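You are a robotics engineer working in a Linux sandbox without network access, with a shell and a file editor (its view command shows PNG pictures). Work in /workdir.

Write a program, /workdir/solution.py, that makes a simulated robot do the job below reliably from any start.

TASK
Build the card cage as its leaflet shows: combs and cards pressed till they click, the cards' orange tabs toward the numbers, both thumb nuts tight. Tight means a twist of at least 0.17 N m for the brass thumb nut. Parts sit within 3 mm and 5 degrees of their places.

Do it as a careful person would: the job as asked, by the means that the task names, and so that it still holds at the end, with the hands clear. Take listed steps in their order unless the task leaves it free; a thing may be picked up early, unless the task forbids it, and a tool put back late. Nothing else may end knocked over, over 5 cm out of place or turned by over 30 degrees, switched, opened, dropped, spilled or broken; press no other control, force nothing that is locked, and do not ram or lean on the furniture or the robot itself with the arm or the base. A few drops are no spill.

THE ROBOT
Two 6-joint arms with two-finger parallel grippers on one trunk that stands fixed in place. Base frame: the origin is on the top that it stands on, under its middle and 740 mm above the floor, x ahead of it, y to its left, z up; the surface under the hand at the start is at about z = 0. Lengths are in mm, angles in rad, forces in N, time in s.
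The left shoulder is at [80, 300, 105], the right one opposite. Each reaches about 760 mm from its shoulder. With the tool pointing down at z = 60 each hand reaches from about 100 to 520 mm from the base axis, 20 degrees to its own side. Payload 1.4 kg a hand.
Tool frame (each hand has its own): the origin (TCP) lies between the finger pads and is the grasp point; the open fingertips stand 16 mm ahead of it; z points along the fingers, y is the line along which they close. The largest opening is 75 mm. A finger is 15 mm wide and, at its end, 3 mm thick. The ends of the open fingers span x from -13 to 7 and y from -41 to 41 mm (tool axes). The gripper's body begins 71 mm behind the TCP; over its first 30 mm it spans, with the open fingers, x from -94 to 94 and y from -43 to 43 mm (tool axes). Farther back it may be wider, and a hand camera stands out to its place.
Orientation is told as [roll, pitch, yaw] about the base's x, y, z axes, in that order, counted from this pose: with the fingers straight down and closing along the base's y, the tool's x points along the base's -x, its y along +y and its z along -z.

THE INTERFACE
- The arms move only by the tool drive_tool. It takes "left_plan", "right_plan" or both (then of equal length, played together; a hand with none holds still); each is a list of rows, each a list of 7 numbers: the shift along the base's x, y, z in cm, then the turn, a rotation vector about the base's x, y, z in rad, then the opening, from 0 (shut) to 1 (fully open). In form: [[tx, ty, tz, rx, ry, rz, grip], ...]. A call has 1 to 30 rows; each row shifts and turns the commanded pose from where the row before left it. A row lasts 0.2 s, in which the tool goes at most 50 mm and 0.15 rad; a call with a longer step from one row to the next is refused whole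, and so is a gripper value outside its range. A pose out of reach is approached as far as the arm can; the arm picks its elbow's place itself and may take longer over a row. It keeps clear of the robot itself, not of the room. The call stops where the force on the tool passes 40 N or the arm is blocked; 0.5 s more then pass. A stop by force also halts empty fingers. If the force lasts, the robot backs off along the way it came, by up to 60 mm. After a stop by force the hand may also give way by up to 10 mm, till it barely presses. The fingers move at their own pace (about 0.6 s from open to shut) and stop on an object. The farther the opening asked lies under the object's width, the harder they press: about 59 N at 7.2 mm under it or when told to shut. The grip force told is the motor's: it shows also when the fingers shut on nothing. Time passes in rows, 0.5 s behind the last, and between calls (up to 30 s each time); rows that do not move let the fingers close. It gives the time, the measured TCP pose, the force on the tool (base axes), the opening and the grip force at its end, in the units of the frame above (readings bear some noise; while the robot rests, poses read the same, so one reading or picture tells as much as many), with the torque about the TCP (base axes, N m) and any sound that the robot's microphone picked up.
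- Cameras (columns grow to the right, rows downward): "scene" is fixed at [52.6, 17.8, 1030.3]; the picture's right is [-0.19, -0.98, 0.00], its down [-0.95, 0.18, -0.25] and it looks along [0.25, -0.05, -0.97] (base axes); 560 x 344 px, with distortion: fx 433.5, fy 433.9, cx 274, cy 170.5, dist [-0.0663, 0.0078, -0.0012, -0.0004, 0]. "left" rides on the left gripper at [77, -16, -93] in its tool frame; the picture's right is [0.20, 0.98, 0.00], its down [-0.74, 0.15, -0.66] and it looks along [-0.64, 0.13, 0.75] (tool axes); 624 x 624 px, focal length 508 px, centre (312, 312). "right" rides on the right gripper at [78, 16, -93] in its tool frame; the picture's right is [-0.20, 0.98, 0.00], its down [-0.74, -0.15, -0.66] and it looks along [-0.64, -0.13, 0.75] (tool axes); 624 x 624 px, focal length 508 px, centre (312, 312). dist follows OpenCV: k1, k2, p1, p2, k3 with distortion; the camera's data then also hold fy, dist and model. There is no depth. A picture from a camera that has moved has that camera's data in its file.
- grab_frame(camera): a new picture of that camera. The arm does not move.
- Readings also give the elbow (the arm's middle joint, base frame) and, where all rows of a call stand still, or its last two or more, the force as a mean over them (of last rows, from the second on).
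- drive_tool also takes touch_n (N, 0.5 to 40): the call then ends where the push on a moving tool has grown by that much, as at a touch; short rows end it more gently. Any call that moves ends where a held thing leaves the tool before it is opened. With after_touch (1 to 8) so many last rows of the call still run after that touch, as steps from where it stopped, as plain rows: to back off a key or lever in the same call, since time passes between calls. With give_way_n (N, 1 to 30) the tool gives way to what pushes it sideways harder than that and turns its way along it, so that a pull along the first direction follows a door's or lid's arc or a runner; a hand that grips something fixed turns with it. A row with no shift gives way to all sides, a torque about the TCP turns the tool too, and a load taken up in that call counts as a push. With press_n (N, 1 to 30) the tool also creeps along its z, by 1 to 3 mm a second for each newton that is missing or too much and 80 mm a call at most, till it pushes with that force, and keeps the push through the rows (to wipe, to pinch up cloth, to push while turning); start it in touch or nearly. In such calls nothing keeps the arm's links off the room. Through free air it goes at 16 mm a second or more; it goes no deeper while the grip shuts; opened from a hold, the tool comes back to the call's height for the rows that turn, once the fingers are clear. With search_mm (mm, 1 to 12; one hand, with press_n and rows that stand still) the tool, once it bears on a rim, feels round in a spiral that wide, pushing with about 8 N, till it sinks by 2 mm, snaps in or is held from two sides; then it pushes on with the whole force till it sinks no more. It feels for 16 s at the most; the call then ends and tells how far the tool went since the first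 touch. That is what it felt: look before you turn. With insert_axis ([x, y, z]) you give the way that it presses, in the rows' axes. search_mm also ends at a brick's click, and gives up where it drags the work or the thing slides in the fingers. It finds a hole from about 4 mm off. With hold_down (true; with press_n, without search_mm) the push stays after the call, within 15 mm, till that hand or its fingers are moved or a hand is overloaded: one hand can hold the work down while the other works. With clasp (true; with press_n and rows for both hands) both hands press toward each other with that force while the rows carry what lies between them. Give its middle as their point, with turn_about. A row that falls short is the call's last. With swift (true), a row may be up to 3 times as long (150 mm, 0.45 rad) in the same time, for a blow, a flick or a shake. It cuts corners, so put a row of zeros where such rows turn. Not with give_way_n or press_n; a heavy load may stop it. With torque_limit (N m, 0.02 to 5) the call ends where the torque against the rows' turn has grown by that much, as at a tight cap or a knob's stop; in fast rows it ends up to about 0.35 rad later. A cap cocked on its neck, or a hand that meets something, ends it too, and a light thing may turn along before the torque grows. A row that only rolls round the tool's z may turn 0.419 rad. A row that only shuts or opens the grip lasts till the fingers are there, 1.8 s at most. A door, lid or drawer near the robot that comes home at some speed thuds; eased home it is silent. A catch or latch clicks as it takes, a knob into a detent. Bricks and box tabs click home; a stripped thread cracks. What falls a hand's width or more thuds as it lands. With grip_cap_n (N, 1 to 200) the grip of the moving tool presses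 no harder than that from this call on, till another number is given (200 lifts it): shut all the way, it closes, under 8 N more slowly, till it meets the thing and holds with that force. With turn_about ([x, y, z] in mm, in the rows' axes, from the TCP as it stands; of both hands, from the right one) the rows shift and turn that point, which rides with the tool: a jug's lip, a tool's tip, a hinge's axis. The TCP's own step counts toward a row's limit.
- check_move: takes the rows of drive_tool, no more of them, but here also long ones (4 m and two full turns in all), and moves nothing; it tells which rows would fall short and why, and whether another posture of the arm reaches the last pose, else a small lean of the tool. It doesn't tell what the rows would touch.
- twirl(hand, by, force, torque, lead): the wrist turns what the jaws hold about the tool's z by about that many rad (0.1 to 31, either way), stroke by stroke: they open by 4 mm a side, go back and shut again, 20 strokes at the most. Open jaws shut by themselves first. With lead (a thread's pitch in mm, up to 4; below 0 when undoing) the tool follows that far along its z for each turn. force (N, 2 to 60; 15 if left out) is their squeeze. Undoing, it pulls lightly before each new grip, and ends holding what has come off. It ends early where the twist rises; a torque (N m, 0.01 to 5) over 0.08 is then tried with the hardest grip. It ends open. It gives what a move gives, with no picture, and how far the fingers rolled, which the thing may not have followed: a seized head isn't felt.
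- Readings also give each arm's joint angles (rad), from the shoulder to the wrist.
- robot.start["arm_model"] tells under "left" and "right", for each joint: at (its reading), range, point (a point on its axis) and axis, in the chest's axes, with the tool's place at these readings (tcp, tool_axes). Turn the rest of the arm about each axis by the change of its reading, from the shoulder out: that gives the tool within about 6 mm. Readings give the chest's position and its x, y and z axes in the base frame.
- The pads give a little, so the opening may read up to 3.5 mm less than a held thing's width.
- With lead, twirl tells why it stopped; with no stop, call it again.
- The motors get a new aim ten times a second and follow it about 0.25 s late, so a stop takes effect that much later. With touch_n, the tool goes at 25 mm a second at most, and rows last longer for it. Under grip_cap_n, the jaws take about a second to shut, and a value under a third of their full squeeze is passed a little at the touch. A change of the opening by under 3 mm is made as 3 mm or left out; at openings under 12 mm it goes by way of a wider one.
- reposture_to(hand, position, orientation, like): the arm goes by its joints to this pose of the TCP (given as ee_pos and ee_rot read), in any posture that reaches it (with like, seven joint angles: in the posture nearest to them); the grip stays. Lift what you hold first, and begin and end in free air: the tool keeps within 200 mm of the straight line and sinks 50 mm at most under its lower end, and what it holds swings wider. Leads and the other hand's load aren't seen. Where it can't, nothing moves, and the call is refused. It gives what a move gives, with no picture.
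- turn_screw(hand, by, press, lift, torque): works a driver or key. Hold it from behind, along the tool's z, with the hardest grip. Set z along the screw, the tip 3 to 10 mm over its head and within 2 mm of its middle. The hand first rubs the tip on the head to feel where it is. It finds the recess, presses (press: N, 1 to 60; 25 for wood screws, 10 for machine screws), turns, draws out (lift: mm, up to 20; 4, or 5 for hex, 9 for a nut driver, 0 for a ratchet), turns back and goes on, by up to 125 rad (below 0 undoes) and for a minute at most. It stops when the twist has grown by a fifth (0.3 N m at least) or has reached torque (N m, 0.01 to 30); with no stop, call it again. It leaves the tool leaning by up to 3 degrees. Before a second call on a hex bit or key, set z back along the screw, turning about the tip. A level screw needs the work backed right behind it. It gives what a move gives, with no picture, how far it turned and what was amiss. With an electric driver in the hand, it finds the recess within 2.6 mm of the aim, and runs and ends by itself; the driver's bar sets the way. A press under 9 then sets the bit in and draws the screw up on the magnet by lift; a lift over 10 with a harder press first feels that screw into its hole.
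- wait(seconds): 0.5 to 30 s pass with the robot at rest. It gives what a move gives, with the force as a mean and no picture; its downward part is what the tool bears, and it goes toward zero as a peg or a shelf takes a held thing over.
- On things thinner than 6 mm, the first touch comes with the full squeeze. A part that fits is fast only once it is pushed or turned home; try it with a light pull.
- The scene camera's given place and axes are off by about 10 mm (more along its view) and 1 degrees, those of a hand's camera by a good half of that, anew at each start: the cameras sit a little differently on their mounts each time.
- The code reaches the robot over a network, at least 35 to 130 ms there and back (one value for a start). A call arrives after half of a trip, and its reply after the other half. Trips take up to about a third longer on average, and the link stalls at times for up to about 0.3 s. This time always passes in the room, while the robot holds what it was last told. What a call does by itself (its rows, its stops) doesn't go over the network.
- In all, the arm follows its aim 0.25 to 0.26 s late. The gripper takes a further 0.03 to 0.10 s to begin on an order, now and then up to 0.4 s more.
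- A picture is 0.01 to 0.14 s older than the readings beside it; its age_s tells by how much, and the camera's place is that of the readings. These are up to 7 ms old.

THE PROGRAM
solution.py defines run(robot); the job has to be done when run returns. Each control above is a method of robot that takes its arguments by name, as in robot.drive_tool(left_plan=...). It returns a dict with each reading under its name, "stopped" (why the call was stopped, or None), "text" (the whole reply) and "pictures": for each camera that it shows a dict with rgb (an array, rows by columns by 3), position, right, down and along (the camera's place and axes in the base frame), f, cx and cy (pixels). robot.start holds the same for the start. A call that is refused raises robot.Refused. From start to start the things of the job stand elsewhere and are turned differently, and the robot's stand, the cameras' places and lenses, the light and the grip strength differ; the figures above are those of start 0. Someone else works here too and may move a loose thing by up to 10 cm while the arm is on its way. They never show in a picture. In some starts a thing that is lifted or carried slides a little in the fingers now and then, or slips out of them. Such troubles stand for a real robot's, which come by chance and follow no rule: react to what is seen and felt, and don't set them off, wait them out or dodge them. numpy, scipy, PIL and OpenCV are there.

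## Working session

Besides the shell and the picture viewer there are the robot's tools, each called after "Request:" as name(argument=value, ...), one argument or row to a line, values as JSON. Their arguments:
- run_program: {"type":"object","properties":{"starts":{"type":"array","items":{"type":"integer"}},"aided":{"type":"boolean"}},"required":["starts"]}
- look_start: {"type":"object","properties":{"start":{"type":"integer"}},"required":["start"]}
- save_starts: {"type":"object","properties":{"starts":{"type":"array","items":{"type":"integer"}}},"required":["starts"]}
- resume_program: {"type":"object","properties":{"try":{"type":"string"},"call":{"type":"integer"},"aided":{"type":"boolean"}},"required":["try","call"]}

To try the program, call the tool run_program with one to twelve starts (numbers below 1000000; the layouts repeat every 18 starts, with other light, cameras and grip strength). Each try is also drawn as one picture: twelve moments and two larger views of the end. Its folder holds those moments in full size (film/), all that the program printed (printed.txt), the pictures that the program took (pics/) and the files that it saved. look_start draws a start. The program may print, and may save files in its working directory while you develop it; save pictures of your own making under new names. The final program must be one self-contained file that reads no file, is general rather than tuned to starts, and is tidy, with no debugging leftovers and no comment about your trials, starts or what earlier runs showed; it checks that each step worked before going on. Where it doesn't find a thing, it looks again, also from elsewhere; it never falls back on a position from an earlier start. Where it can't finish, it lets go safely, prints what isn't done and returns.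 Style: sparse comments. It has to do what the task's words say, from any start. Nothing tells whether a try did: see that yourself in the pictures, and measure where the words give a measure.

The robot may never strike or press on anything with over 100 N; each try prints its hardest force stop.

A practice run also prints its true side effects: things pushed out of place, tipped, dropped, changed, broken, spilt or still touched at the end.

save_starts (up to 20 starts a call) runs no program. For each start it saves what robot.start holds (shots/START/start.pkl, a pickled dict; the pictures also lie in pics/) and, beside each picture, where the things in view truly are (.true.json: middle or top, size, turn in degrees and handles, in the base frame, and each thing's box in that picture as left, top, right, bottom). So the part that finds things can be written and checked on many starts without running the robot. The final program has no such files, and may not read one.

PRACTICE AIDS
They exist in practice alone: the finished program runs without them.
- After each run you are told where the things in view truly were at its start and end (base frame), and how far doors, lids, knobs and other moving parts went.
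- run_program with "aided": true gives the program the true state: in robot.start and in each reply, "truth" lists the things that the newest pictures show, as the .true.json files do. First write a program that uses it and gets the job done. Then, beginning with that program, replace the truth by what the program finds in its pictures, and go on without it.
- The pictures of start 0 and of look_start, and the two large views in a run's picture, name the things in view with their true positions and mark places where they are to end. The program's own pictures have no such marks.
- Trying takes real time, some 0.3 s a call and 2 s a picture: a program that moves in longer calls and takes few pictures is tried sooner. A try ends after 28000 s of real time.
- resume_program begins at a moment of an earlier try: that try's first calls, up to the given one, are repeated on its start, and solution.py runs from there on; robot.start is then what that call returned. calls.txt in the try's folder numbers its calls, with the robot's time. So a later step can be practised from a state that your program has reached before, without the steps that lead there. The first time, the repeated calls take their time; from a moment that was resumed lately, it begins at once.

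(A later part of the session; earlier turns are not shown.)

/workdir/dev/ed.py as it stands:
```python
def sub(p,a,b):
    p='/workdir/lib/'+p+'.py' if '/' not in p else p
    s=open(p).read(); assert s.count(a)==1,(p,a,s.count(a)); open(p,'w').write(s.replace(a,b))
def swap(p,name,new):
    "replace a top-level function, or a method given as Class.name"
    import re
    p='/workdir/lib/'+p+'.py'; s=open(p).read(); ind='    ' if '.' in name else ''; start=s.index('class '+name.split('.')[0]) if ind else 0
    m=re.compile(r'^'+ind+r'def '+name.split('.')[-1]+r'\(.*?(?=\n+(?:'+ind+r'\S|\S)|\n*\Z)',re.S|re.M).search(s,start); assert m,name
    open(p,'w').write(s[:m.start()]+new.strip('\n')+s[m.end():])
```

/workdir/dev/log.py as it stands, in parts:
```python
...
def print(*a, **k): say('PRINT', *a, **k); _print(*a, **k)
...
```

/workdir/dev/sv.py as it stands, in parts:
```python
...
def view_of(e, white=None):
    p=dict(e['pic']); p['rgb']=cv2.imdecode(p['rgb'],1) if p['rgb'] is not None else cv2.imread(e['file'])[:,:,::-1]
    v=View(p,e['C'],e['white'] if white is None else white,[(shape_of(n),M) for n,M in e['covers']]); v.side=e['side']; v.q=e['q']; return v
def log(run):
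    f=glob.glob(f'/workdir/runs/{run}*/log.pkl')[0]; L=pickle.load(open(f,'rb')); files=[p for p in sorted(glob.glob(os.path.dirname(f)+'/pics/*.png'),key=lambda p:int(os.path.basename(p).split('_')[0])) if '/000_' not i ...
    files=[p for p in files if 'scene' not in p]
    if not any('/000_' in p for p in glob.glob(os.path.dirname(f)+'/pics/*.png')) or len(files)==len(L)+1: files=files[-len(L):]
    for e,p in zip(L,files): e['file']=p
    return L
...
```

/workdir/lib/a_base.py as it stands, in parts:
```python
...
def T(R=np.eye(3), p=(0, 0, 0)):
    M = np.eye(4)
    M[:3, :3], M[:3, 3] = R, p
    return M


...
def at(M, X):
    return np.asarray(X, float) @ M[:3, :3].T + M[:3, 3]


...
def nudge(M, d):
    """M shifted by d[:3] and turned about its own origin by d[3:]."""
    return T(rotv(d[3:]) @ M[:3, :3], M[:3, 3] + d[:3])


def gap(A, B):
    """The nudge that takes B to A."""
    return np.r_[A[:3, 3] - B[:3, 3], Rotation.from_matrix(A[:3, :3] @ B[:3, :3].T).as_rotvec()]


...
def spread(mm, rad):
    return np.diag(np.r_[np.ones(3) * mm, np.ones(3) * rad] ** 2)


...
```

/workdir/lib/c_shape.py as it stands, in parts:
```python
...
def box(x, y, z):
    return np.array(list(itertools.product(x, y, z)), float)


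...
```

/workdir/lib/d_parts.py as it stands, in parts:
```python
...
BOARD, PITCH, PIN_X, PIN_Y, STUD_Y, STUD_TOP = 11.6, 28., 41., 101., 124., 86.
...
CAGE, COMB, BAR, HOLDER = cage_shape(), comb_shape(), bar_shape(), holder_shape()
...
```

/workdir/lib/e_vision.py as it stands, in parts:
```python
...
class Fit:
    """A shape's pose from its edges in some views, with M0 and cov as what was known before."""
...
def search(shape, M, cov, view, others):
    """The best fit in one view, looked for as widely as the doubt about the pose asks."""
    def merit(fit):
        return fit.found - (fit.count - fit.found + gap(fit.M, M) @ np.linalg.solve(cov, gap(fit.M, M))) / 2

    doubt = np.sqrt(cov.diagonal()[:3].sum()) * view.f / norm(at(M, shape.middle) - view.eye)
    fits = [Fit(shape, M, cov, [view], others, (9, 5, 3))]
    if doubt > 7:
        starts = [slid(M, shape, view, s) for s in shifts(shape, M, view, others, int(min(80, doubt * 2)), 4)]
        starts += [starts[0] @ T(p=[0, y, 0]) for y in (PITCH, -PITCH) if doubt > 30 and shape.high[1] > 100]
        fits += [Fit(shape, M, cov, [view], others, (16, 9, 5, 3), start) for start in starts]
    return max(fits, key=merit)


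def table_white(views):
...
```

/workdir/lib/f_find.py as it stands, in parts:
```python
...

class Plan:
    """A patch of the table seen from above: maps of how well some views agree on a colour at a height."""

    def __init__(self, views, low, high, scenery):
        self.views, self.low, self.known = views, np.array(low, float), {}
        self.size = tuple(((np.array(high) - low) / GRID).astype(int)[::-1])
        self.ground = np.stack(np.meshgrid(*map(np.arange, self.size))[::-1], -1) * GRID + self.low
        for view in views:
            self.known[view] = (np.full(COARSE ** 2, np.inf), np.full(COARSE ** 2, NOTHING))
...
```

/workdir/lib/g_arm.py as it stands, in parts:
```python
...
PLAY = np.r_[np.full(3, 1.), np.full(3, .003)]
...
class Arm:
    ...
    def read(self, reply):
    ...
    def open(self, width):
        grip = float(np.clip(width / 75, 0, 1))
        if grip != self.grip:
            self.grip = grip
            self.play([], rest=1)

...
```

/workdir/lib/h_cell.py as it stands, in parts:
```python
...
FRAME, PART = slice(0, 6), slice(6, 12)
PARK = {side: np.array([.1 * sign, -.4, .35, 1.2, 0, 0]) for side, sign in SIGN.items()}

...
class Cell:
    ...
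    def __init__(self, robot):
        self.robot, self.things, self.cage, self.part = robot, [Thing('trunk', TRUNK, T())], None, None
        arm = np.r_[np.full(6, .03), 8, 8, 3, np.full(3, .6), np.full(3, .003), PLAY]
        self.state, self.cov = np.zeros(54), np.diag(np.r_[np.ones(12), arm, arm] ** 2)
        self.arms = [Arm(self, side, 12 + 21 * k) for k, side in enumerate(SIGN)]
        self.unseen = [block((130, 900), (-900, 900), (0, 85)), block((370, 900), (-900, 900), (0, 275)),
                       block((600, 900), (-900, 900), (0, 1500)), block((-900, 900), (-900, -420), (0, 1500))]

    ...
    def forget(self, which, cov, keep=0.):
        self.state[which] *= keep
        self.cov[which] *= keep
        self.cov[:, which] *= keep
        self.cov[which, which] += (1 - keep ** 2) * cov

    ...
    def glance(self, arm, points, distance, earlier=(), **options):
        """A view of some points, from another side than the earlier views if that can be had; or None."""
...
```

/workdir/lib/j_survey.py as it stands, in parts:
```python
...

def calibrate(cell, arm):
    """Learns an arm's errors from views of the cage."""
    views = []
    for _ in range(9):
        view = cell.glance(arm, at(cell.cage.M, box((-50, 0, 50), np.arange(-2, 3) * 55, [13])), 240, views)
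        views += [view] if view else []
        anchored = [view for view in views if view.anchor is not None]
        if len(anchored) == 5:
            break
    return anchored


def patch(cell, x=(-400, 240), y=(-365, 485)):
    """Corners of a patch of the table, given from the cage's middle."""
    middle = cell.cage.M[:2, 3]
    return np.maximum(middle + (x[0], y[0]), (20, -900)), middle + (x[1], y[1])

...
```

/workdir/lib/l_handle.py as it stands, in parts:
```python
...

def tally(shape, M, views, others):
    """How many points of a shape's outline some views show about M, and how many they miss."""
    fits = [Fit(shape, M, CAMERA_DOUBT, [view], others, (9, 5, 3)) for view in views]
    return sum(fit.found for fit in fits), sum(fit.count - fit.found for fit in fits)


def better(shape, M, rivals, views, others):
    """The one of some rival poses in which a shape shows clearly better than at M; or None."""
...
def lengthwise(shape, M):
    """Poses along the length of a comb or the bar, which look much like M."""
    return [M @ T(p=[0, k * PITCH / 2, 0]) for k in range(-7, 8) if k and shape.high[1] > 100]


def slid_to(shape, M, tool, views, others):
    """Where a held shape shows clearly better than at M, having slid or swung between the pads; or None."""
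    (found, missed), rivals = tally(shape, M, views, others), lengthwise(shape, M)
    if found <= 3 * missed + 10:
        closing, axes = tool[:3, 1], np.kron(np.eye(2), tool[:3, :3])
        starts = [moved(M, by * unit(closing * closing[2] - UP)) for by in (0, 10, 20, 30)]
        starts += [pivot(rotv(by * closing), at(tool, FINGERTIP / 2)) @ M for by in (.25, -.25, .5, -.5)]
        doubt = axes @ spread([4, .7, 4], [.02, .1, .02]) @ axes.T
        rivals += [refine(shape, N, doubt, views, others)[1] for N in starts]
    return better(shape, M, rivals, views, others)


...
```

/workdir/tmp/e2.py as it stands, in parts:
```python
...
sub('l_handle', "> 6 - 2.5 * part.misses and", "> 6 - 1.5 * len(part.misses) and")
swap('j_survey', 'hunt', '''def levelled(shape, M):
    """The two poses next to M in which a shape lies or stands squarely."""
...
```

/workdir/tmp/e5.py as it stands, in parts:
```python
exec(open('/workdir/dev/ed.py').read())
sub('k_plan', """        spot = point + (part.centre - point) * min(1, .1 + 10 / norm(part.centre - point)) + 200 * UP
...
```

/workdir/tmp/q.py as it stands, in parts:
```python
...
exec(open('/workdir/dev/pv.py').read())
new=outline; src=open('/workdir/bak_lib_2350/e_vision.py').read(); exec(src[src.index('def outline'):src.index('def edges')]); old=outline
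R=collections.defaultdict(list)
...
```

View /workdir/tmp/a.png

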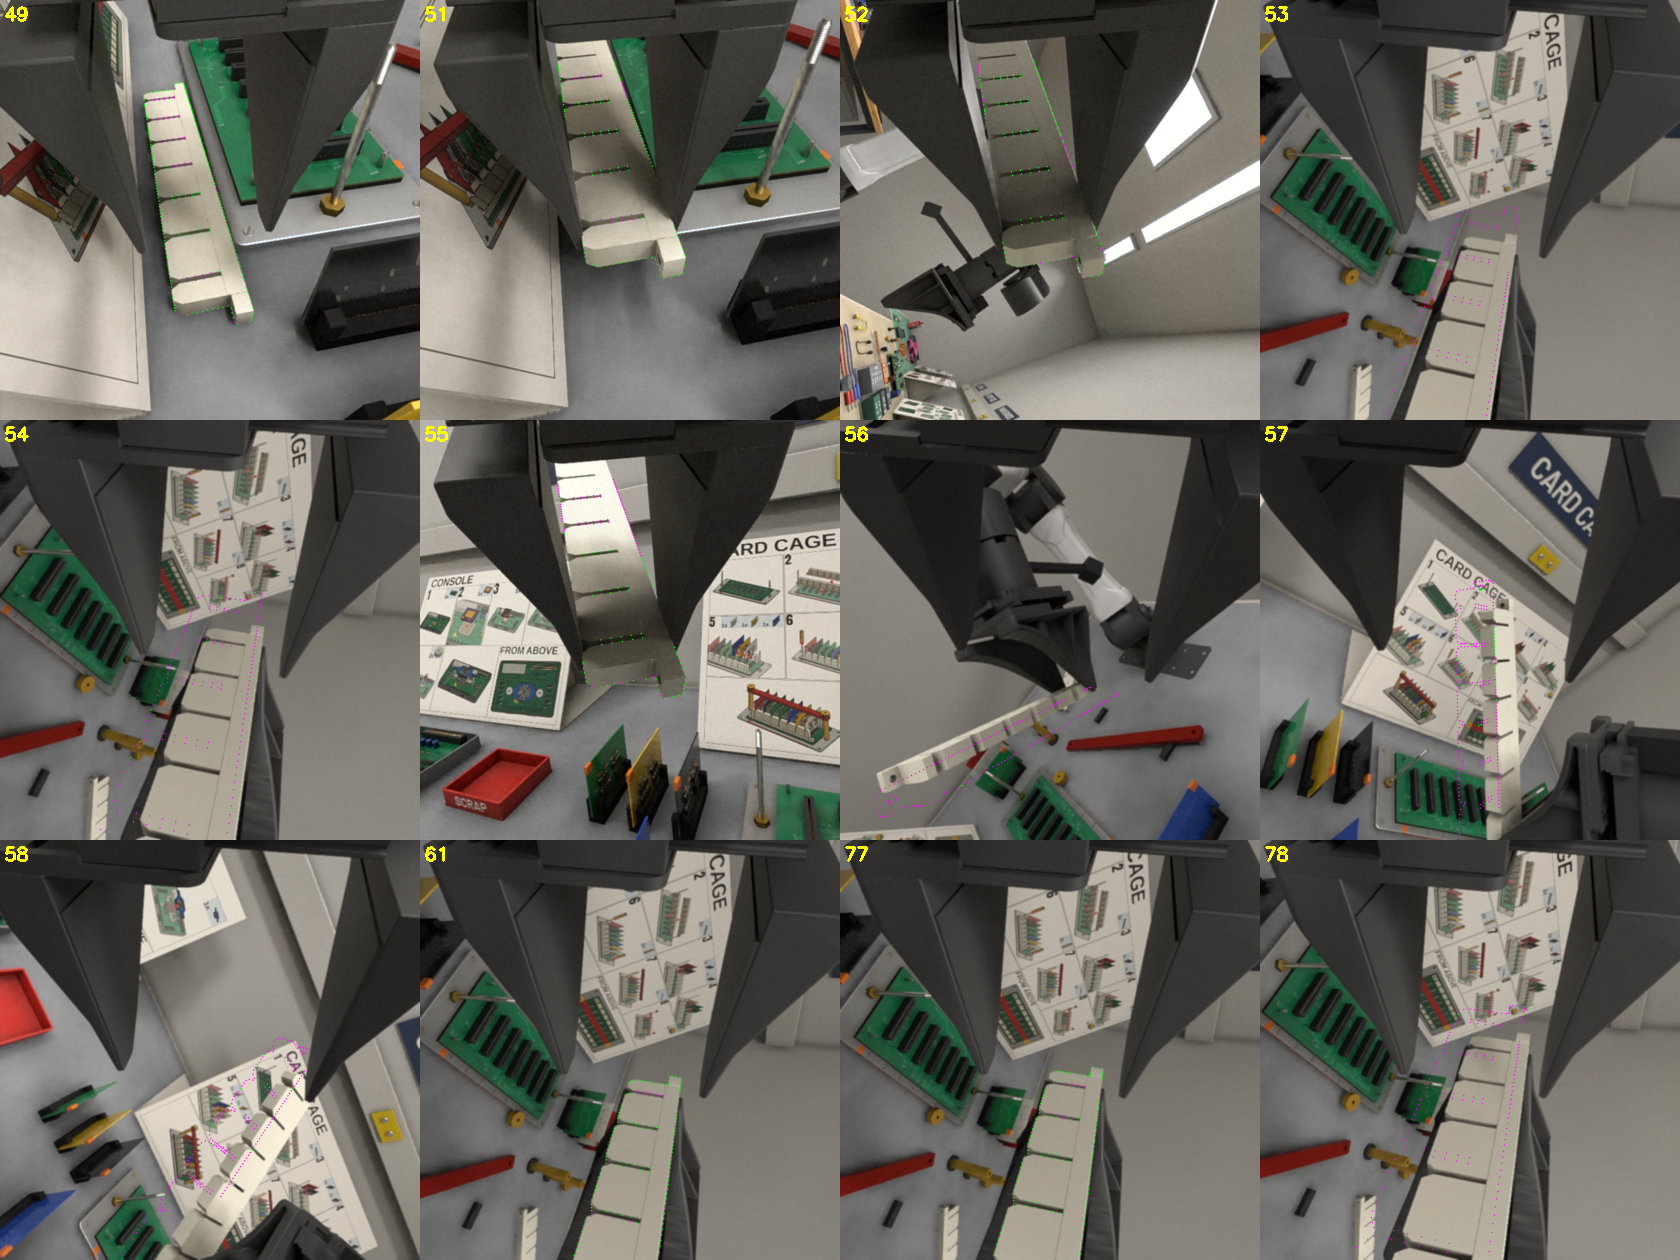

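```bash
cd /workdir && F='^    refine\|drive_tool \[.head pan, tilt: \[[-0-9., ]*\].\]'; awk '1;/CHECKPOINT -1/{exit}' runs/056_start155/dev.txt | grep -v "$F" | cut -c1-150 | head -60; rm -f tmp/a.png; timeout 200 python3 dev/pv.py 056_start155 4 420 12a 13a 14a 15a 16a 17a 18a 54a
```

```text
  pic 6 [18] right cage 465/476 [ 12.5  -5.1 -12.3  -1.    2.8  -0. ]  
  pic 7 [20] right cage 437/454 [-1.2 -2.5  0.3 -0.5  0.2 -0.5]  
  pic 8 [22] right cage 401/454 [-0.6  5.7  2.6  0.1 -0.4 -0. ]  
  pic 9 [24] right cage 448/483 [-0.1  0.1 -0.5 -0.1  0.1  0.1]  
  pic 10 [26] right cage 416/429 [-0.3 -1.1 -0.8  0.   0.3 -0.1]  
  pic 11 [28] right cage 433/436 [ 0.3  1.6  1.2 -0.1 -0.1  0.2]  
  pic 12 [31] left cage 326/482 [ 0.1 -0.3 25.3 -1.6 -7.3 -4.7]  
  pic 13 [33] left cage 351/450 [ 4.5 -0.3  2.4 -0.2 -0.2  0.3]  
  pic 14 [36] left cage 296/422 [ 3.6  0.2  4.9  0.3 -0.4  0.3]  
  pic 15 [38] left cage 284/448 [ 1.5 -1.8  0.4 -0.2 -0.1 -0.1]  
  pic 16 [40] left cage 354/482 [ 1.4  0.7 -0.9  0.1 -0.1  0.1]  
  pic 17 [42] left cage None  
  pic 18 [44] left cage None  
  pic 19 [47] right cage 34/44 [-0.9 -3.4 -2.9 -0.2  0.1 -0.1]  
  pic 20 [49] right cage 34/35 [ 0.6 -1.  -0.4 -0.1 -0.  -0.1]  
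  pic 21 [51] right cage 51/52 [-1.1 -0.5 -3.8 -0.1  0.4 -0.1]  
  pic 22 [53] right cage None  
  pic 23 [56] left cage 49/71 [-2.3 -4.9  2.2 -0.4 -0.  -0.2]  
  pic 24 [59] right cage None  
  pic 25 [61] right cage 154/160 [-0.3  2.  -1.2  0.2  0.1  0.1]  
  pic 26 [64] left cage None  
  pic 27 [67] right cage 176/206 [-0.6 -0.7 -1.8 -0.1  0.2 -0.1]  
  pic 28 [69] right cage None  
  pic 29 [72] left cage None  
  pic 30 [75] right cage None  
  pic 31 [77] right cage None  
  pic 32 [80] left cage 72/96 [-2.3  0.  -4.4  0.2  0.2 -0.2]  
  pic 33 [83] right cage None  
  pic 34 [86] right cage 247/258 [ 0.4 -0.1  0.2  0.1  0.   0. ]  
  pic 35 [88] right cage None  
  pic 36 [90] right cage 98/115 [-0.5  1.5  0.5  0.   0.1  0. ]  
  pic 37 [93] right cage None  
  pic 38 [95] right cage None  
  pic 39 [97] right cage 82/88 [-1.4  1.   0.6 -0.   0.1  0.1]  
  pic 40 [99] right cage None  
  pic 41 [102] right cage None  
  pic 42 [105] left cage None  
  pic 43 [107] left cage None  
  pic 44 [109] left cage None  
  pic 45 [112] right cage None  
  pic 46 [115] left cage None  
  pic 47 [117] left cage None  
  pic 48 [119] left cage None  
CHECKPOINT -1 call 119 time 291.3
9 169; 
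```

View /workdir/tmp/a.png

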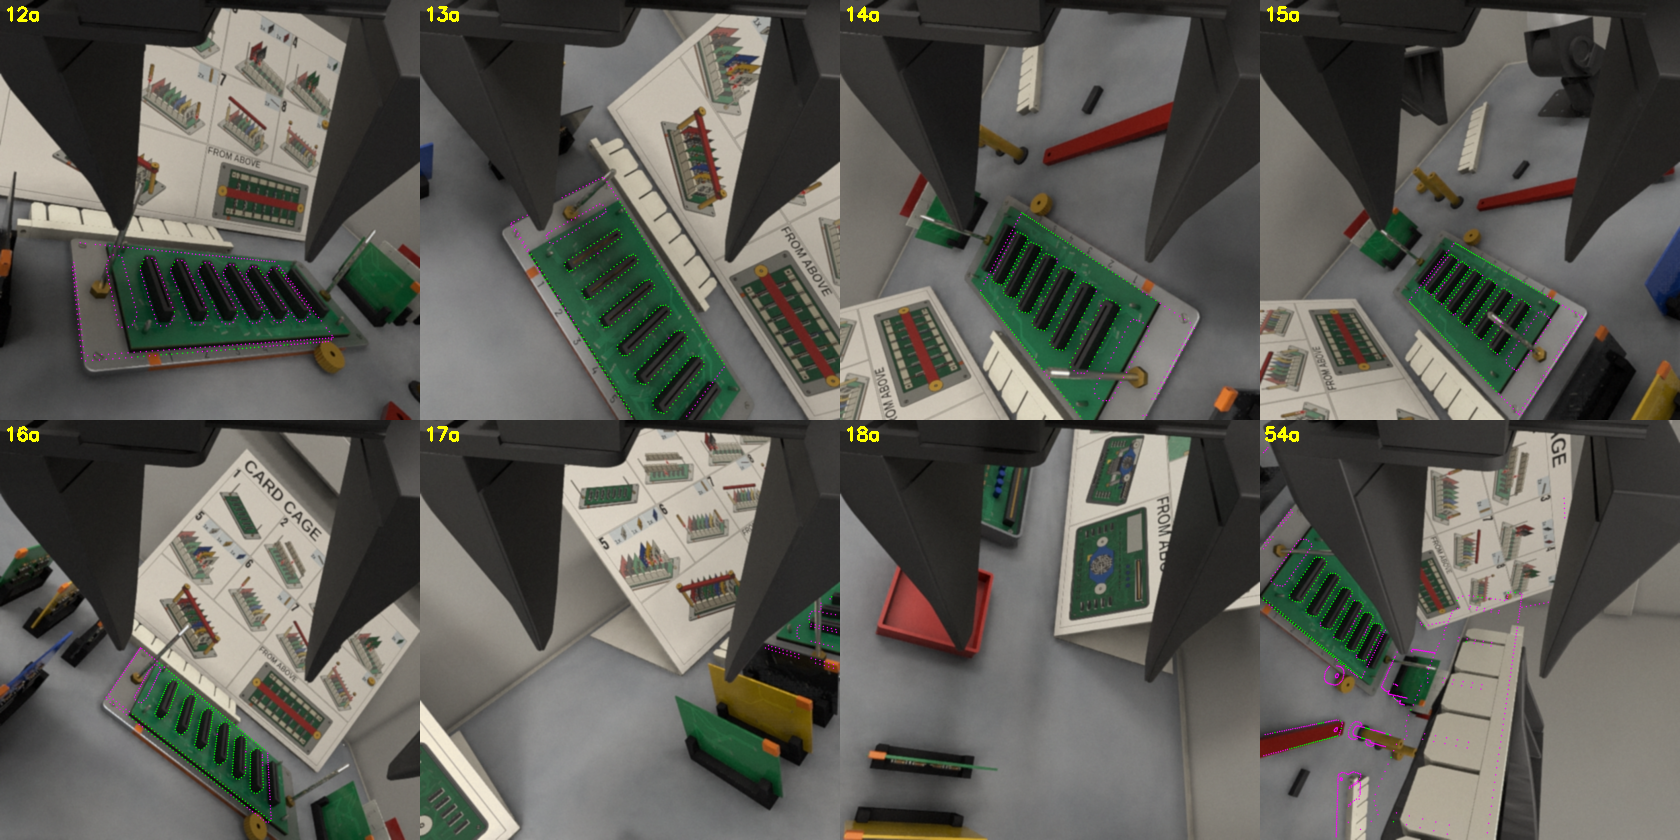

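```bash
cd /workdir && cat > dev/s2.py <<'EOF'
import re,glob
for f in sorted(glob.glob('runs/05[0-6]_*/dev.txt')+glob.glob('runs/04[0-9]_*/dev.txt')):
    rows=[]
    for l in open(f):
        if l.startswith('CHECKPOINT') or l.startswith('>'): break
        m=re.match(r'  pic (\d+) \[\d+\] (\w+) cage (None|(\d+)/(\d+) \[(.*?)\])',l)
        if m: rows.append(m)
    if len(rows)<12: continue
    a=rows[0][2]; second=[m for m in rows if m[2]!=a][:5]
    sh=lambda m:'%.2f'%(int(m[4])/int(m[5])) if m[4] else ' -- '
    print(f[5:-8].ljust(13),' '.join(sh(m) for m in rows[:6]),'|',' '.join(sh(m) for m in second),second[0][6])
EOF
python3 dev/s2.py | awk '{m=1; for(i=2;i<=13;i++) if($i!="|" && ($i=="--" || $i<m)) m=($i=="--"?0:$i); n++; if(m<0.84) print} END{print n}'; sed -n 1,140p lib/g_arm.py
```

```text
041_start51   0.65 0.65 0.65 0.60 0.65 0.65 | 0.76 0.75 0.79 0.79 0.77  0.9 34.  -1.3  0.8  0.8 -1.1
041_start52   0.93 0.98 0.98 0.89 0.92 0.80 | 0.98 0.99 0.97 0.94 0.97  -0.4 -20.7  17.5  -5.1   0.    2.8
042_start45   0.82 0.81 0.94 0.80 0.83 0.81 | 0.79 0.92 0.96 0.81 0.82 15.5 -3.   2.  -0.9  1.1  2.1
042_start46   0.80 0.71 0.72 0.67 0.87 0.86 | 0.97 0.77 0.93 0.96 0.77  -3.6  21.8 -14.6   3.4   2.   -0.8
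042_start47   0.98 0.96 0.95 0.91 0.91 0.99 | 0.71 0.78 0.73 0.69 0.75 -0.2 -0.1 25.9 -1.5 -7.3 -4.7
043_start55   0.92 0.93 0.99 0.93 0.83 0.91 | 0.99 0.97 0.94 0.95 0.94 -1.2 -2.6  0.3 -0.4  1.   2.3
043_start57   0.87 0.96 0.96 0.86 0.80 0.93 | 0.97 0.85 0.94 0.96 0.94   6.6 -11.3  10.6  -2.3  -0.1   0.2
043_start60   0.94 0.96 0.95 0.89 0.81 0.82 | 0.96 0.95 0.96 0.94 0.94  -0.9 -14.1  13.6  -1.7  -3.7   0.3
050_start64   0.85 0.78 0.89 0.78 0.93 0.86 | 0.91 0.99 0.96 0.78 0.81  2.5 29.2 -9.   4.1  1.2 -0.9
050_start71   0.94 0.97 0.82 0.88 0.98 0.90 | 0.95 0.98 0.97 0.99 0.95 -9.2  8.  -5.7  0.8  2.1  1.7
050_start75   0.86 0.95 0.96 0.91 0.78 0.95 | 0.98 0.92 0.93 0.96 0.99   3.8 -10.7   8.4  -2.4   0.3   1. 
052_start118  0.86 0.80 0.78 0.91 0.78 0.94 | 0.98 0.63 0.98 0.99 0.79  -3.7  31.3 -14.3   4.4   2.1  -0.8
052_start123  0.97 0.96 0.98 0.93 0.91 0.82 | 0.95 0.94 0.93 0.96 0.97 -1.8  2.6 -4.2  0.7  1.  -1.3
052_start99   0.83 0.83 0.93 0.80 0.81 0.84 | 0.80 0.92 0.99 0.82 0.96 15.9 -4.1  2.  -0.8  0.9  2.1
054_start128  0.97 0.97 0.97 0.99 0.91 0.81 | 0.97 0.98 0.93 0.98 0.93  1.4 10.1 -9.8  2.6  1.8 -1.4
055_start146  0.96 0.97 0.99 0.88 0.80 0.95 | 0.98 0.99 0.99 0.96 0.98  0.8 10.4 -9.   2.6  1.7 -0.9
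055_start156  0.93 0.97 1.00 0.94 0.88 0.98 |  --  0.98 0.97 0.99 0.98 None
055_start157  0.98 0.97 0.96 0.93 0.90 0.80 | 0.98 0.98 0.97 0.99 0.96  3.3 -9.9  7.3 -0.9 -1.7  0.5
056_start147  0.78 0.97 0.96 0.92 0.79 0.93 | 0.98 0.98 0.97 0.99 0.90   2.8 -11.6   8.3  -2.5   0.3   1.2
056_start153  0.90 0.81 0.92 0.80 0.84 0.80 | 0.79 0.98 0.90 0.98 0.82 12.  -3.9  2.5 -0.9  0.9  1.9
056_start154  0.82 0.77 0.78 0.90 0.90 0.94 | 0.99 0.79 0.98 0.99 0.92  -4.1  23.6 -14.8   3.5   1.9  -0.6
056_start155  0.98 0.96 0.88 0.93 0.97 0.99 | 0.68 0.78 0.70 0.63 0.73  0.1 -0.3 25.3 -1.6 -7.3 -4.7
056_start159  0.88 0.98 0.99 0.92 0.88 0.83 | 0.91 0.96 0.96 0.92 0.95 -0.9  4.2 -3.8  0.8  1.1 -1.4
62
# ---------------------------------------------------------------- arms

def box_distances(balls, boxes):
    """For each ball (x, y, z, radius), how far it stays from the nearest of some boxes (pose, half sizes)."""
    axes = np.stack([inv(M)[:3] for M, _ in boxes], 1).reshape(-1, 4).astype(np.float32)
    half = np.array([h for _, h in boxes], np.float32).T[..., None]
    points = np.c_[balls[:, :3], np.ones(len(balls))].astype(np.float32)
    out = np.abs(axes @ points.T).reshape(3, len(boxes), -1) - half
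    return (np.sqrt((np.maximum(out, 0) ** 2).sum(0)) + np.minimum(out.max(0), 0)).min(0) - balls[:, 3]


def ball_distance(A, B):
    return (norm(A[:, None, :3] - B[:, :3]) - A[:, None, 3] - B[:, 3]).min()


def carried(M, balls):
    return np.c_[at(M, balls[:, :3]), balls[:, 3]]


def between(A, B, n):
    """n poses along the straight way from A to B, ending with B."""
    return [nudge(A, gap(B, A) * (k + 1) / n) for k in range(n)]


def wander(ends, free, tries):
    """Grows random trees of postures from two ends till they meet; gives the way between them, or None."""
    trees = [[[q]] for q in ends]
    for k in range(tries):
        tree, rest = trees[k % 2], trees[1 - k % 2]
        aim = np.clip(ends[RNG.integers(2)] + RNG.normal(0, .55, 6) + [0, -.25, 0, 0, 0, 0], LOW + .08, HIGH - .08)
        branch = min(tree, key=lambda way: norm(way[-1] - aim))
        aim = branch[-1] + unit(aim - branch[-1]) * min(norm(aim - branch[-1]), RNG.uniform(.1, .9))
        if free(branch[-1], aim):
            tree.append(branch + [aim])
            nearest = min(rest, key=lambda way: norm(way[-1] - aim))
            if free(aim, nearest[-1]):
                way = (tree[-1] + nearest[::-1])[::1 - k % 2 * 2]
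                for i in range(len(way) - 2, 0, -1):
                    if free(way[i - 1], way[i + 1]):
                        del way[i]
                return way
    return None


PLAY = np.r_[np.full(3, 1.), np.full(3, .003)]
STIFFNESS = np.array([110., 150, 110, 13, 9, 9])


class Arm:
    """One arm. Its true pose is its read pose, corrected by what the cameras have shown.

    Its share of the cell's state holds the offsets of its joints, its base and its camera, and its passing play.
    """

    def __init__(self, cell, side, index):
        self.cell, self.side = cell, side
        self.errors, self.slack = slice(index, index + 21), slice(index + 15, index + 21)
        self.held, self.G, self.hold, self.grip, self.q = None, None, None, 1., None
        self.read(cell.robot.start)
        self.told_mount = inv(self.reading) @ camera_pose(cell.robot.start['pictures'][side])
        self.mount = self.told_mount
        self.white = np.full(3, 120.)

    def read(self, reply):
        roll, pitch, yaw = reply[self.side + '_ee_rot']
        self.width = reply[self.side + '_grip_width']
        self.force, self.torque = (np.array(reply[self.side + key]) for key in ('_contact_force', '_wrist_torque'))
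        reading = T(Rz(yaw) @ Ry(pitch) @ Rx(roll) @ DOWN, reply[self.side + '_ee_pos'])
        q = ik(self.side, reading)
        way = 0 if self.q is None else norm(q - self.q)
        if way > .004:
            self.cell.forget(self.slack, np.diag(PLAY ** 2), .85 * np.exp(-way / .5))
        self.reading, self.q = reading, q
        if self.held:
            self.held.M = self.tool @ inv(self.G)

    def pose(self, q, state=None):
        x = (self.cell.state if state is None else state)[self.errors]
        return nudge(moved(fk(self.side, q + x[:6]), x[6:9]), x[15:])

    def camera(self, q, state=None):
        x = (self.cell.state if state is None else state)[self.errors]
        return self.pose(q, state) @ nudge(self.mount, x[9:15])

    def solve(self, M):
        x = self.cell.state[self.errors]
        return ik(self.side, moved(nudge(M, -x[15:]), -x[6:9])) - x[:6]

    @property
    def tool(self):
        return self.pose(self.q)

    @property
    def other(self):
        return next(arm for arm in self.cell.arms if arm is not self)

    def covers(self):
        """The solids of this arm, as far as they hide things from its own camera."""
        x = self.cell.state[self.errors]
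        shoulder, elbow, root, _, swivel = chain(self.side, self.q + x[:6])[0] + x[6:9]
        return hand_covers(self.tool, self.width) + [link_cover(shoulder, elbow), link_cover(root, swivel)]

    def balls(self, q, width):
        """Balls that enclose the upper arm, the rest of the links, and the hand."""
        x = self.cell.state[self.errors]
        (shoulder, elbow, root, wrist, swivel), tool = chain(self.side, q + x[:6])
        motor = swivel + 50 * Rz(q[0]) @ Ry(q[1:4].sum()) @ UP
        upper = np.c_[np.linspace(shoulder, elbow, 6) + x[6:9], np.full(6, 46)]
        fore = np.c_[np.vstack([np.linspace(root, wrist, 5), swivel, motor]) + x[6:9], [58, 52, 50, 50, 54, 46, 46]]
        return upper, fore, carried(moved(tool, x[6:9] + x[15:18]), hand_balls(width))

    def clearance(self, qs, width=None, load=None, ignore=(), other=None, floor=0):
        """How far each posture stays from all things, and from a floor; `load` is a held shape with its grasp."""
        width = self.width if width is None else width
        boxes = self.cell.boxes([self.held, *ignore])
        theirs = np.vstack(self.other.balls(*(other or (self.other.q, self.other.width))))
        result = []
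        for q in qs:
            upper, fore, hand = self.balls(q, width)
            if load:
                hand = np.vstack([hand, carried(self.pose(q) @ inv(load[1]), load[0].balls)])
            mine = np.vstack([upper[2:], fore, hand])
            near = theirs[norm(theirs[:, :3] - hand[0, :3]) < 330]
            room = min(box_distances(mine, boxes).min(), ball_distance(hand, upper), ball_distance(mine[:11], theirs),
                       ball_distance(hand, near) if len(near) else np.inf)
            result.append((room, (mine[:, 2] - mine[:, 3]).min() - floor))
        return np.array(result).reshape(-1, 2)

    def berth(self, q, width, other):
        """How far a posture stays from the rest of the robot, whose own guard may ask for some centimetres."""
        upper, fore, hand = self.balls(q, width)
        mine, theirs = np.vstack([upper[2:], fore, hand]), np.vstack(self.other.balls(*other)[:2])
        return min(box_distances(mine, TRUNK.bulk).min(), ball_distance(hand, upper), ball_distance(mine, theirs),
                   ball_distance(fore, self.other.balls(*other)[2]))

    @property
    def load(self):
        return self.held and (self.held.shape, self.G)

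    # ---- moving
```

```bash
cd /workdir && cat > dev/e1.py <<'EOF'
exec(open('/workdir/dev/ed.py').read())
sub('e_vision','''        starts += [starts[0] @ T(p=[0, y, 0]) for y in (PITCH, -PITCH) if doubt > 30 and shape.high[1] > 100]
        fits += [Fit(shape, M, cov, [view], others, (16, 9, 5, 3), start) for start in starts]
''','''        fits += [Fit(shape, M, cov, [view], others, (16, 9, 5, 3), start) for start in starts]
    for y in (PITCH, -PITCH, PITCH, -PITCH) * int(doubt > 30 and shape.high[1] > 100):  # slots and teeth repeat
        fits.append(Fit(shape, M, cov, [view], others, (16, 9, 5, 3), max(fits, key=merit).M @ T(p=[0, y, 0])))
''')
sub('h_cell','''        arm = np.r_[np.full(6, .03), 8, 8, 3, np.full(3, .6), np.full(3, .003), PLAY]
        self.state, self.cov = np.zeros(54), np.diag(np.r_[np.ones(12), arm, arm] ** 2)
''','''        self.state, self.cov = np.zeros(54), np.diag(np.r_[np.ones(12), ARM_DOUBT, ARM_DOUBT] ** 2)
''')
sub('h_cell','''PARK = {''','''ARM_DOUBT = np.r_[np.full(6, .03), 8, 8, 3, np.full(3, .6), np.full(3, .003), PLAY]
PARK = {''')
swap('j_survey','calibrate','''def calibrate(cell, arm):
    """Learns an arm's errors from views of the cage; it starts afresh if it has miscounted the slots."""
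    views, anchored = [], []
    for _ in range(12):
        view = cell.glance(arm, at(cell.cage.M, box((-50, 0, 50), np.arange(-2, 3) * 55, [13])), 240, views)
        if not view:
            continue
        views.append(view)
        anchored += [view] * (view.anchor is not None)
        if better(CAGE, cell.cage.M, lengthwise(CAGE, cell.cage.M), [view], []) is not None:
            cell.forget(arm.errors, np.diag(ARM_DOUBT ** 2))
            anchored = []
        if len(anchored) == 5:
            break
    return anchored
''')
# move the rivalry helpers next to the fits
import re
src=open('/workdir/lib/l_handle.py').read()
a,b=src.index('def tally('),src.index('def slid_to(')
block=src[a:b].replace('"""Poses along the length of a comb or the bar, which look much like M."""','"""Poses along the length of a long shape, which look much like M."""')
open('/workdir/lib/l_handle.py','w').write(src[:a]+src[b:])
sub('f_find','class Plan:',block+'class Plan:')
EOF
python3 dev/e1.py; awk 'length>120' lib/*.py; cat > dev/t6.py <<'EOF'
exec(open('/workdir/dev/pv.py').read())
for run in ('056_start155','042_start47'):
  L=log(run)
  for k in (12,13,14,15,16):
    e=L[k]; v=view_of(e); M=[M for n,M,_ in e['things'] if n=='CAGE'][0]
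    if k==12:
        M0=nudge(M,-np.array([.1,-.3,25.3,-1.6/57.3,-7.3/57.3,-4.7/57.3]))
        f=search(CAGE,M0,spread(20,.06),v,[]); print(f.found,f.count,gap(f.M,M0)*[1,1,1,57,57,57])
    N=better(CAGE,M,lengthwise(CAGE,M),[v],[]); print(k,tally(CAGE,M,[v],[]),N is not None and (gap(N,M)[:3],tally(CAGE,N,[v],[])))
EOF
timeout 300 python3 dev/t6.py; grep -n "PRINT" runs/056_start1{45,47,49,53,54,59}/dev.txt | cut -c1-120
```

```text
406 460 [  2.71 -28.78  26.47  -1.43  -7.51  -4.49]
12 (np.int64(325), np.int64(156)) (array([  0.36, -28.  ,   0.01]), (np.int64(406), np.int64(54)))
13 (np.int64(352), np.int64(97)) (array([  0.54, -27.99,   0.01]), (np.int64(416), np.int64(5)))
14 (np.int64(295), np.int64(127)) (array([  0.57, -27.99,   0.01]), (np.int64(394), np.int64(31)))
15 (np.int64(281), np.int64(167)) (array([  0.61, -27.99,   0.01]), (np.int64(393), np.int64(41)))
16 (np.int64(357), np.int64(125)) (array([  0.66, -27.99,   0.01]), (np.int64(465), np.int64(33)))
424 428 [ 0.1  -0.27 25.32 -1.67 -7.23 -4.68]
12 (np.int64(424), np.int64(4)) False
13 (np.int64(340), np.int64(142)) (array([  0.32, -28.  ,   0.  ]), (np.int64(428), np.int64(35)))
14 (np.int64(354), np.int64(96)) (array([  0.48, -28.  ,   0.  ]), (np.int64(421), np.int64(2)))
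15 (np.int64(305), np.int64(114)) (array([  0.55, -27.99,   0.  ]), (np.int64(402), np.int64(22)))
16 (np.int64(309), np.int64(139)) (array([  0.59, -27.99,   0.  ]), (np.int64(417), np.int64(17)))
runs/056_start145/dev.txt:443:PRINT trying again: the yellow card is not home yet
runs/056_start145/dev.txt:590:PRINT trying again: stopped on the way: stopped in row 14 (left hand): the held thing left
runs/056_start145/dev.txt:643:PRINT trying again: stopped on the way: stopped in row 4 (right hand): the held thing left
runs/056_start145/dev.txt:857:PRINT trying again: the nut is not where it was
runs/056_start145/dev.txt:896:PRINT trying again: stopped on the way: stopped in row 5 (right hand): the held thing left
runs/056_start147/dev.txt:659:PRINT trying again: the hand met something
runs/056_start149/dev.txt:172:PRINT trying again: the comb is not where it was
runs/056_start149/dev.txt:423:PRINT trying again: the green card is not home yet
runs/056_start149/dev.txt:526:PRINT trying again: stopped on the way: stopped in row 8 (right hand): the held thing left
runs/056_start149/dev.txt:614:PRINT trying again: the green card is not home yet
runs/056_start149/dev.txt:768:PRINT trying again: the yellow card is not home yet
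runs/056_start153/dev.txt:716:PRINT trying again: stopped on the way: stopped in row 10 (right hand): the held thing lef
runs/056_start154/dev.txt:433:PRINT trying again: the green card is not home yet
runs/056_start154/dev.txt:540:PRINT trying again: stopped on the way: stopped in row 8 (right hand): the held thing left
runs/056_start154/dev.txt:766:PRINT trying again: the bar is not where it was
runs/056_start159/dev.txt:165:PRINT trying again: the comb is not home yet
runs/056_start159/dev.txt:558:PRINT trying again: the yellow card is not home yet
```

```bash
cd /workdir && F='^    refine\|drive_tool \[.head pan, tilt: \[[-0-9., ]*\].\]'; show(){ echo "== $1"; sed -n "$2,$3p" runs/056_start$1/dev.txt | grep -v "$F" | sed "s/'head pan, tilt: \[[-0-9., ]*\]', //" | cut -c1-170; }; show 147 640 675; show 149 385 440; show 154 400 436; show 154 752 772
```

```text
== 147
  pic 198 [624] right bar 74/79 [ 0.9 -0.  -0.2 -0.2 -0.1 -0.4]  err [ 1.  -0.4 -0.3 -0.1 -0.1  0. ]
< insert widths [75.0, 27.0] [313.8 -59.4  83.7]
      truth locking bar [319.0, -60.0, 85.0] -90.0 1
CHECKPOINT 11 call 624 time 1068.7
real time 1463 cpu 250
> fit [624] t=1069 real=1473 nut [ 141. -401.    7.] 
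> take [624] t=1069 real=1553 nut [ 141. -401.    7.] r 8.1 G[ 8  4 23] z[-0.6 -0.3 -0.8] sp11 skew 0.16
> reach_for [625] t=1102 real=1572 nut [ 141. -401.    7.] r 8.1 G[ 8  4 23] z[-0.6 -0.3 -0.8] sp11 skew 0.16
  pic 199 [628] right nut 43/52 [ 3.   2.3 -2.1 -0.4  0.1 -0. ]  
  pic 200 [631] right nut 45/52 [ 0.7  0.5 -0.4 -0.2 -0.1 -0. ]  
   [632] right drive_tool ["stopped in row 5 (right hand): the force on the tool changed by as much as was asked; the commanded pose now lies on the row's line, as far al
< reach_for TROUBLE the hand met something
< reach_for widths [75.0, 36.0] [ 143.7 -398.7    5.4]
      truth brass thumb nut [153.0, -396.0, 7.0] 12.0 0
< take TROUBLE the hand met something
< take widths [75.0, 36.0] [ 143.7 -398.7    5.4]
      truth brass thumb nut [153.0, -396.0, 7.0] 12.0 0
< fit TROUBLE the hand met something
> recover [632] t=1113 real=1583
PRINT trying again: the hand met something
> fit [634] t=1116 real=1585 nut [ 144. -399.    5.] 
> take [634] t=1116 real=1639 nut [ 144. -399.    5.] r 9.7 G[ 6  2 23] z[-0.6 -0.2 -0.8] sp14 skew 0.14
> reach_for [634] t=1116 real=1639 nut [ 144. -399.    5.] r 9.7 G[ 6  2 23] z[-0.6 -0.2 -0.8] sp14 skew 0.14
  pic 201 [637] right nut 41/51 [-1.   0.  -0.7 -0.2  0.   0. ]  
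  pic 202 [641] right nut 45/51 [ 0.8  0.2  0.  -0.2 -0.1  0. ]  
< reach_for widths [75.0, 23.9] [ 143.2 -398.5    5. ]
      truth brass thumb nut [151.0, -396.0, 7.0] 11.0 3
  pic 203 [651] right nut 31/36 [ 3.   0.2  0.5 -0.4 -0.7  0.2]  
< take widths [75.0, 23.6] [ 146.5 -400.7   39.9]
      truth brass thumb nut [156.0, -399.0, 41.0] 11.0 4
> insert [651] t=1163 real=1673 right 
  pic 204 [653] right nut 35/36 [-0.1  0.2 -0.1  0.3  0.6 -0. ]  err [ 0.4 -1.9 28.3  0.2  0.2  0.4]
== 149
> reach_for [388] t=784 real=1054 green card [421. 169.  36.] l 0.5 G[-22   0  62] z[ 0.5  0.  -0.9] sp24
  pic 130 [391] left green card 82/95 [-0.5  0.4 -0.9  0.3  0.1  0.3]  
  pic 131 [394] left green card 76/93 [ 0.   0.9 -0.4  0.1 -0.   0.1]  
< reach_for widths [0.6, 74.9] [420.7 169.9  35.3]
      truth memory card [418.0, 169.0, 37.0] -90.0 1
  pic 132 [401] left green card 55/73 [-1.6 -0.1 -1.9 -0.1  0.9 -0. ]  
< take widths [0.6, 74.9] [417.9 168.9  67.7]
      truth memory card [416.0, 169.0, 67.0] -90.0 6
> insert [401] t=798 real=1066 left 
  pic 133 [405] right green card 161/170 [ 0.4 -0.5 -1.3 -0.3  1.1  0.4] cage err [-0.2  0.1 38.  -0.5  1.2  0.6]
  pic 134 [405] left green card 41/61 [ 0.3  0.6 -0.2  0.1 -0.1 -0.3] cage err [ 0.1  0.6 37.8 -0.4  1.1  0.3]
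  pic 135 [411] right green card 152/163 [ 0.6 -0.1  0.  -0.1 -0.1  0. ] cage err [ 2.5  0.5 28.5  0.  -0.5  0. ]
  pic 136 [411] left green card 40/60 [-0.   0.1  0.1  0.   0.  -0.1] cage err [ 2.4  0.6 28.5  0.1 -0.4 -0. ]
  pic 137 [416] right green card 155/165 [ 0.1 -0.1 -0.3 -0.1 -0.1  0.1] cage err [-0.9 -0.4 26.8 -0.2  0.   0.2]
  pic 138 [416] left green card 46/64 [-0.1  0.1  0.2 -0.   0.1 -0. ] cage err [-0.9 -0.4 26.9 -0.2  0.1  0.3]
  pic 139 [420] right green card 124/140 [ 0.3 -0.2 -0.2 -0.1  0.   0. ] cage err [-0.5 -0.6  8.9  0.   0.1 -0. ]
  pic 140 [420] left green card 25/46 [-0.   0.2  0.1  0.   0.1 -0. ] cage err [-0.5 -0.5  8.9  0.   0.1 -0.1]
> enter [420] t=819 real=1093  
  pic 141 [423] right green card 90/105 [ 0.1 -0.1  0.1 -0.1 -0.1  0. ] cage err [ 0.1 -0.2  4.2 -0.2 -0.2 -0.2]
  pic 142 [423] left green card 24/46 [-0.   0.1  0.   0.   0.  -0. ] cage err [ 0.1 -0.1  4.2 -0.2 -0.2 -0.2]
< enter widths [0.6, 74.9] [421.8 -83.2  53.2]
      truth memory card [418.0, -83.0, 54.0] -90.0 0
    push 10 F [-0.9  0.5  8.7] T [0.08 0.   0.03] [-1.2 -1.7  1.7 -0.3 -0.2 -0.5]
    push 3 F [-1.1  1.7 -1.1] T [ 0.05 -0.02  0.03] [-1.1 -1.8  3.3 -0.2 -0.3 -0.5]
  pic 143 [430] right green card 100/121 [ 0.8  0.6  1.5 -0.6  0.  -0.4] cage err [ 0.8  0.6  1.4 -0.6  0.  -0.3]
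  pic 144 [430] left green card 50/72 [-0.3 -0.6  1.   0.4 -0.   0.1] cage err [ 0.5  0.   2.4 -0.2 -0.  -0.2]
< insert widths [13.4, 74.9] [422.3 -83.   51.4]
      truth memory card [418.0, -83.0, 53.0] -90.0 0
< fit TROUBLE the green card is not home yet
> recover [430] t=829 real=1104
PRINT trying again: the green card is not home yet
> fit [430] t=829 real=1104 green card [422. -83.  51.] 
> take [430] t=829 real=1106 green card [422. -83.  51.] r 0.5 G[-7  0 62] z[ 0.3  0.  -0.9] sp14
> reach_for [431] t=834 real=1108 green card [422. -83.  51.] r 0.5 G[-7  0 62] z[ 0.3  0.  -0.9] sp14
  pic 145 [434] right green card 94/127 [-0.7  0.3 -0.3  0.4  0.3  0.1] cage err [-0.2  0.3  2.1  0.2  0.3 -0.2]
  pic 146 [440] right green card 85/131 [-0.4 -0.2  0.1 -0.   0.3 -0.1] cage err [-0.6  0.2  2.1  0.2  0.6 -0.2]
< reach_for widths [13.4, 0.6] [421.6 -83.   51.1]
      truth memory card [418.0, -83.0, 53.0] -90.0 0
  pic 147 [447] right green card 52/101 [ 0.6 -0.2 -0.6 -0.  -0.5 -0. ] cage err [ 1.8  0.6 40.7  0.   0.1 -0.3]
< take widths [13.4, 0.6] [423.7 -82.6  89.7]
== 154
  pic 121 [365] left green card 57/59 [ 0.1  0.  -0.1 -0.   0.   0. ] cage err [-0.5  0.4  9.7 -0.   0.2  0.1]
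  pic 122 [365] right green card 50/94 [-0.  -0.1  0.1 -0.   0.   0. ] cage err [-0.5  0.3  9.7 -0.   0.2  0.2]
> enter [365] t=720 real=1020  
   [366] right drive_tool ["stopped in row 6 (right hand): the force on the tool changed by as much as was asked; the commanded pose now lies on the row's line, as far al
  pic 123 [368] left green card 49/52 [ 0.1  0.1 -0.3 -0.  -0.   0. ] cage err [ 0.5  0.1  3.5 -0.1 -0.1  0.2]
  pic 124 [368] right green card 41/73 [-0.  -0.1  0.1 -0.   0.  -0. ] cage err [ 0.5  0.   3.6 -0.1 -0.1  0.2]
< enter widths [74.9, 0.7] [ 428.9 -170.1   52.7]
      truth memory card [418.0, -161.0, 54.0] -90.0 0
      truth memory card [418.0, -133.0, 49.0] -90.0 0
    push 10 F [-2.5 -0.7 12.7] T [-0.06  0.02 -0.01] [-1.3  0.4  0.2 -0.4  0.   0.4]
    push 3 F [ 1.4  0.9 -3. ] T [ 0.04 -0.16  0.01] [ 0.2 -0.4  1.9 -0.4 -0.1  0.2]
    push 3 F [-0.1  0.5  8.1] T [ 0.   -0.02 -0.06] [-0.7  0.5  0.9 -0.4 -0.1  0.3]
    push 3 F [2.2 0.2 1.1] T [-0.04 -0.05  0.01] [-0.2  0.9  1.9 -0.3 -0.2  0.4]
  pic 125 [377] left green card 66/68 [ 0.3 -0.   1.5  0.  -0.1 -0. ] cage err [ 0.3 -0.1  1.4  0.  -0.1 -0. ]
  pic 126 [377] right green card 61/103 [ 0.   0.4  0.2  0.1 -0.   0.2] cage err [ 0.4  0.3  1.6  0.2 -0.1  0.2]
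< insert widths [74.9, 13.7] [ 428.8 -169.9   50.7]
      truth memory card [418.0, -161.0, 52.0] -90.0 0
      truth memory card [418.0, -133.0, 49.0] -90.0 0
< fit TROUBLE the green card is not home yet
> recover [377] t=741 real=1045
PRINT trying again: the green card is not home yet
> fit [377] t=741 real=1045 green card [ 429. -170.   51.] 
> take [377] t=741 real=1045 green card [ 429. -170.   51.] r 0.5 G[-7  0 62] z[ 0.3  0.  -0.9] sp14
> reach_for [378] t=748 real=1049 green card [ 429. -170.   51.] r 0.5 G[-7  0 62] z[ 0.3  0.  -0.9] sp14
== 154
real time 1656 cpu 291
> fit [688] t=1225 real=1656 bar [ 229. -157.   13.] 
> take [688] t=1225 real=1657 bar [ 229. -157.   13.] r 0.3 G[  0 -17  19] z[ 0.   0.2 -1. ] sp24
> reach_for [689] t=1234 real=1663 bar [ 229. -157.   13.] r 0.3 G[  0 -17  19] z[ 0.   0.2 -1. ] sp24
  pic 228 [692] right bar 152/154 [-0.2  0.1  0.8 -0.4 -0.3 -0.2] cage 
  pic 229 [695] right bar 152/155 [ 0.2 -0.1 -0.5  0.2 -0.2  0.1] cage 
< reach_for widths [74.9, 19.1] [ 228.9 -157.2   13.5]
      truth locking bar [219.0, -152.0, 13.0] -90.0 0
   [701] right drive_tool ['stopped in row 1 (right hand): the held thing left the tool; the commanded pose is now the measured one'] [ 0.2 -0.5 -0.5]
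> lose [701] t=1248 real=1675 bar [ 230. -157.   25.]
< lose TROUBLE the bar is not where it was
< take TROUBLE the bar is not where it was
< fit TROUBLE the bar is not where it was
> recover [701] t=1248 real=1675
PRINT trying again: the bar is not where it was
> fit [703] t=1251 real=1677 bar [ 230. -157.   25.] 
> seek [703] t=1251 real=1677 bar [ 230. -157.   25.]
  pic 230 [708] left cage None  
  pic 231 [710] left cage 120/128 [-3.4 -3.3  0.8 -0.1  0.  -0.4]  
  pic 232 [712] left cage None  
  pic 233 [714] left cage 117/141 [ 0.   0.8 -1.2  0.1  0.1 -0.1]  
```

```bash
cd /workdir; LIMIT=3300 ./mk dev/log.py
```

```text
(no output)
```

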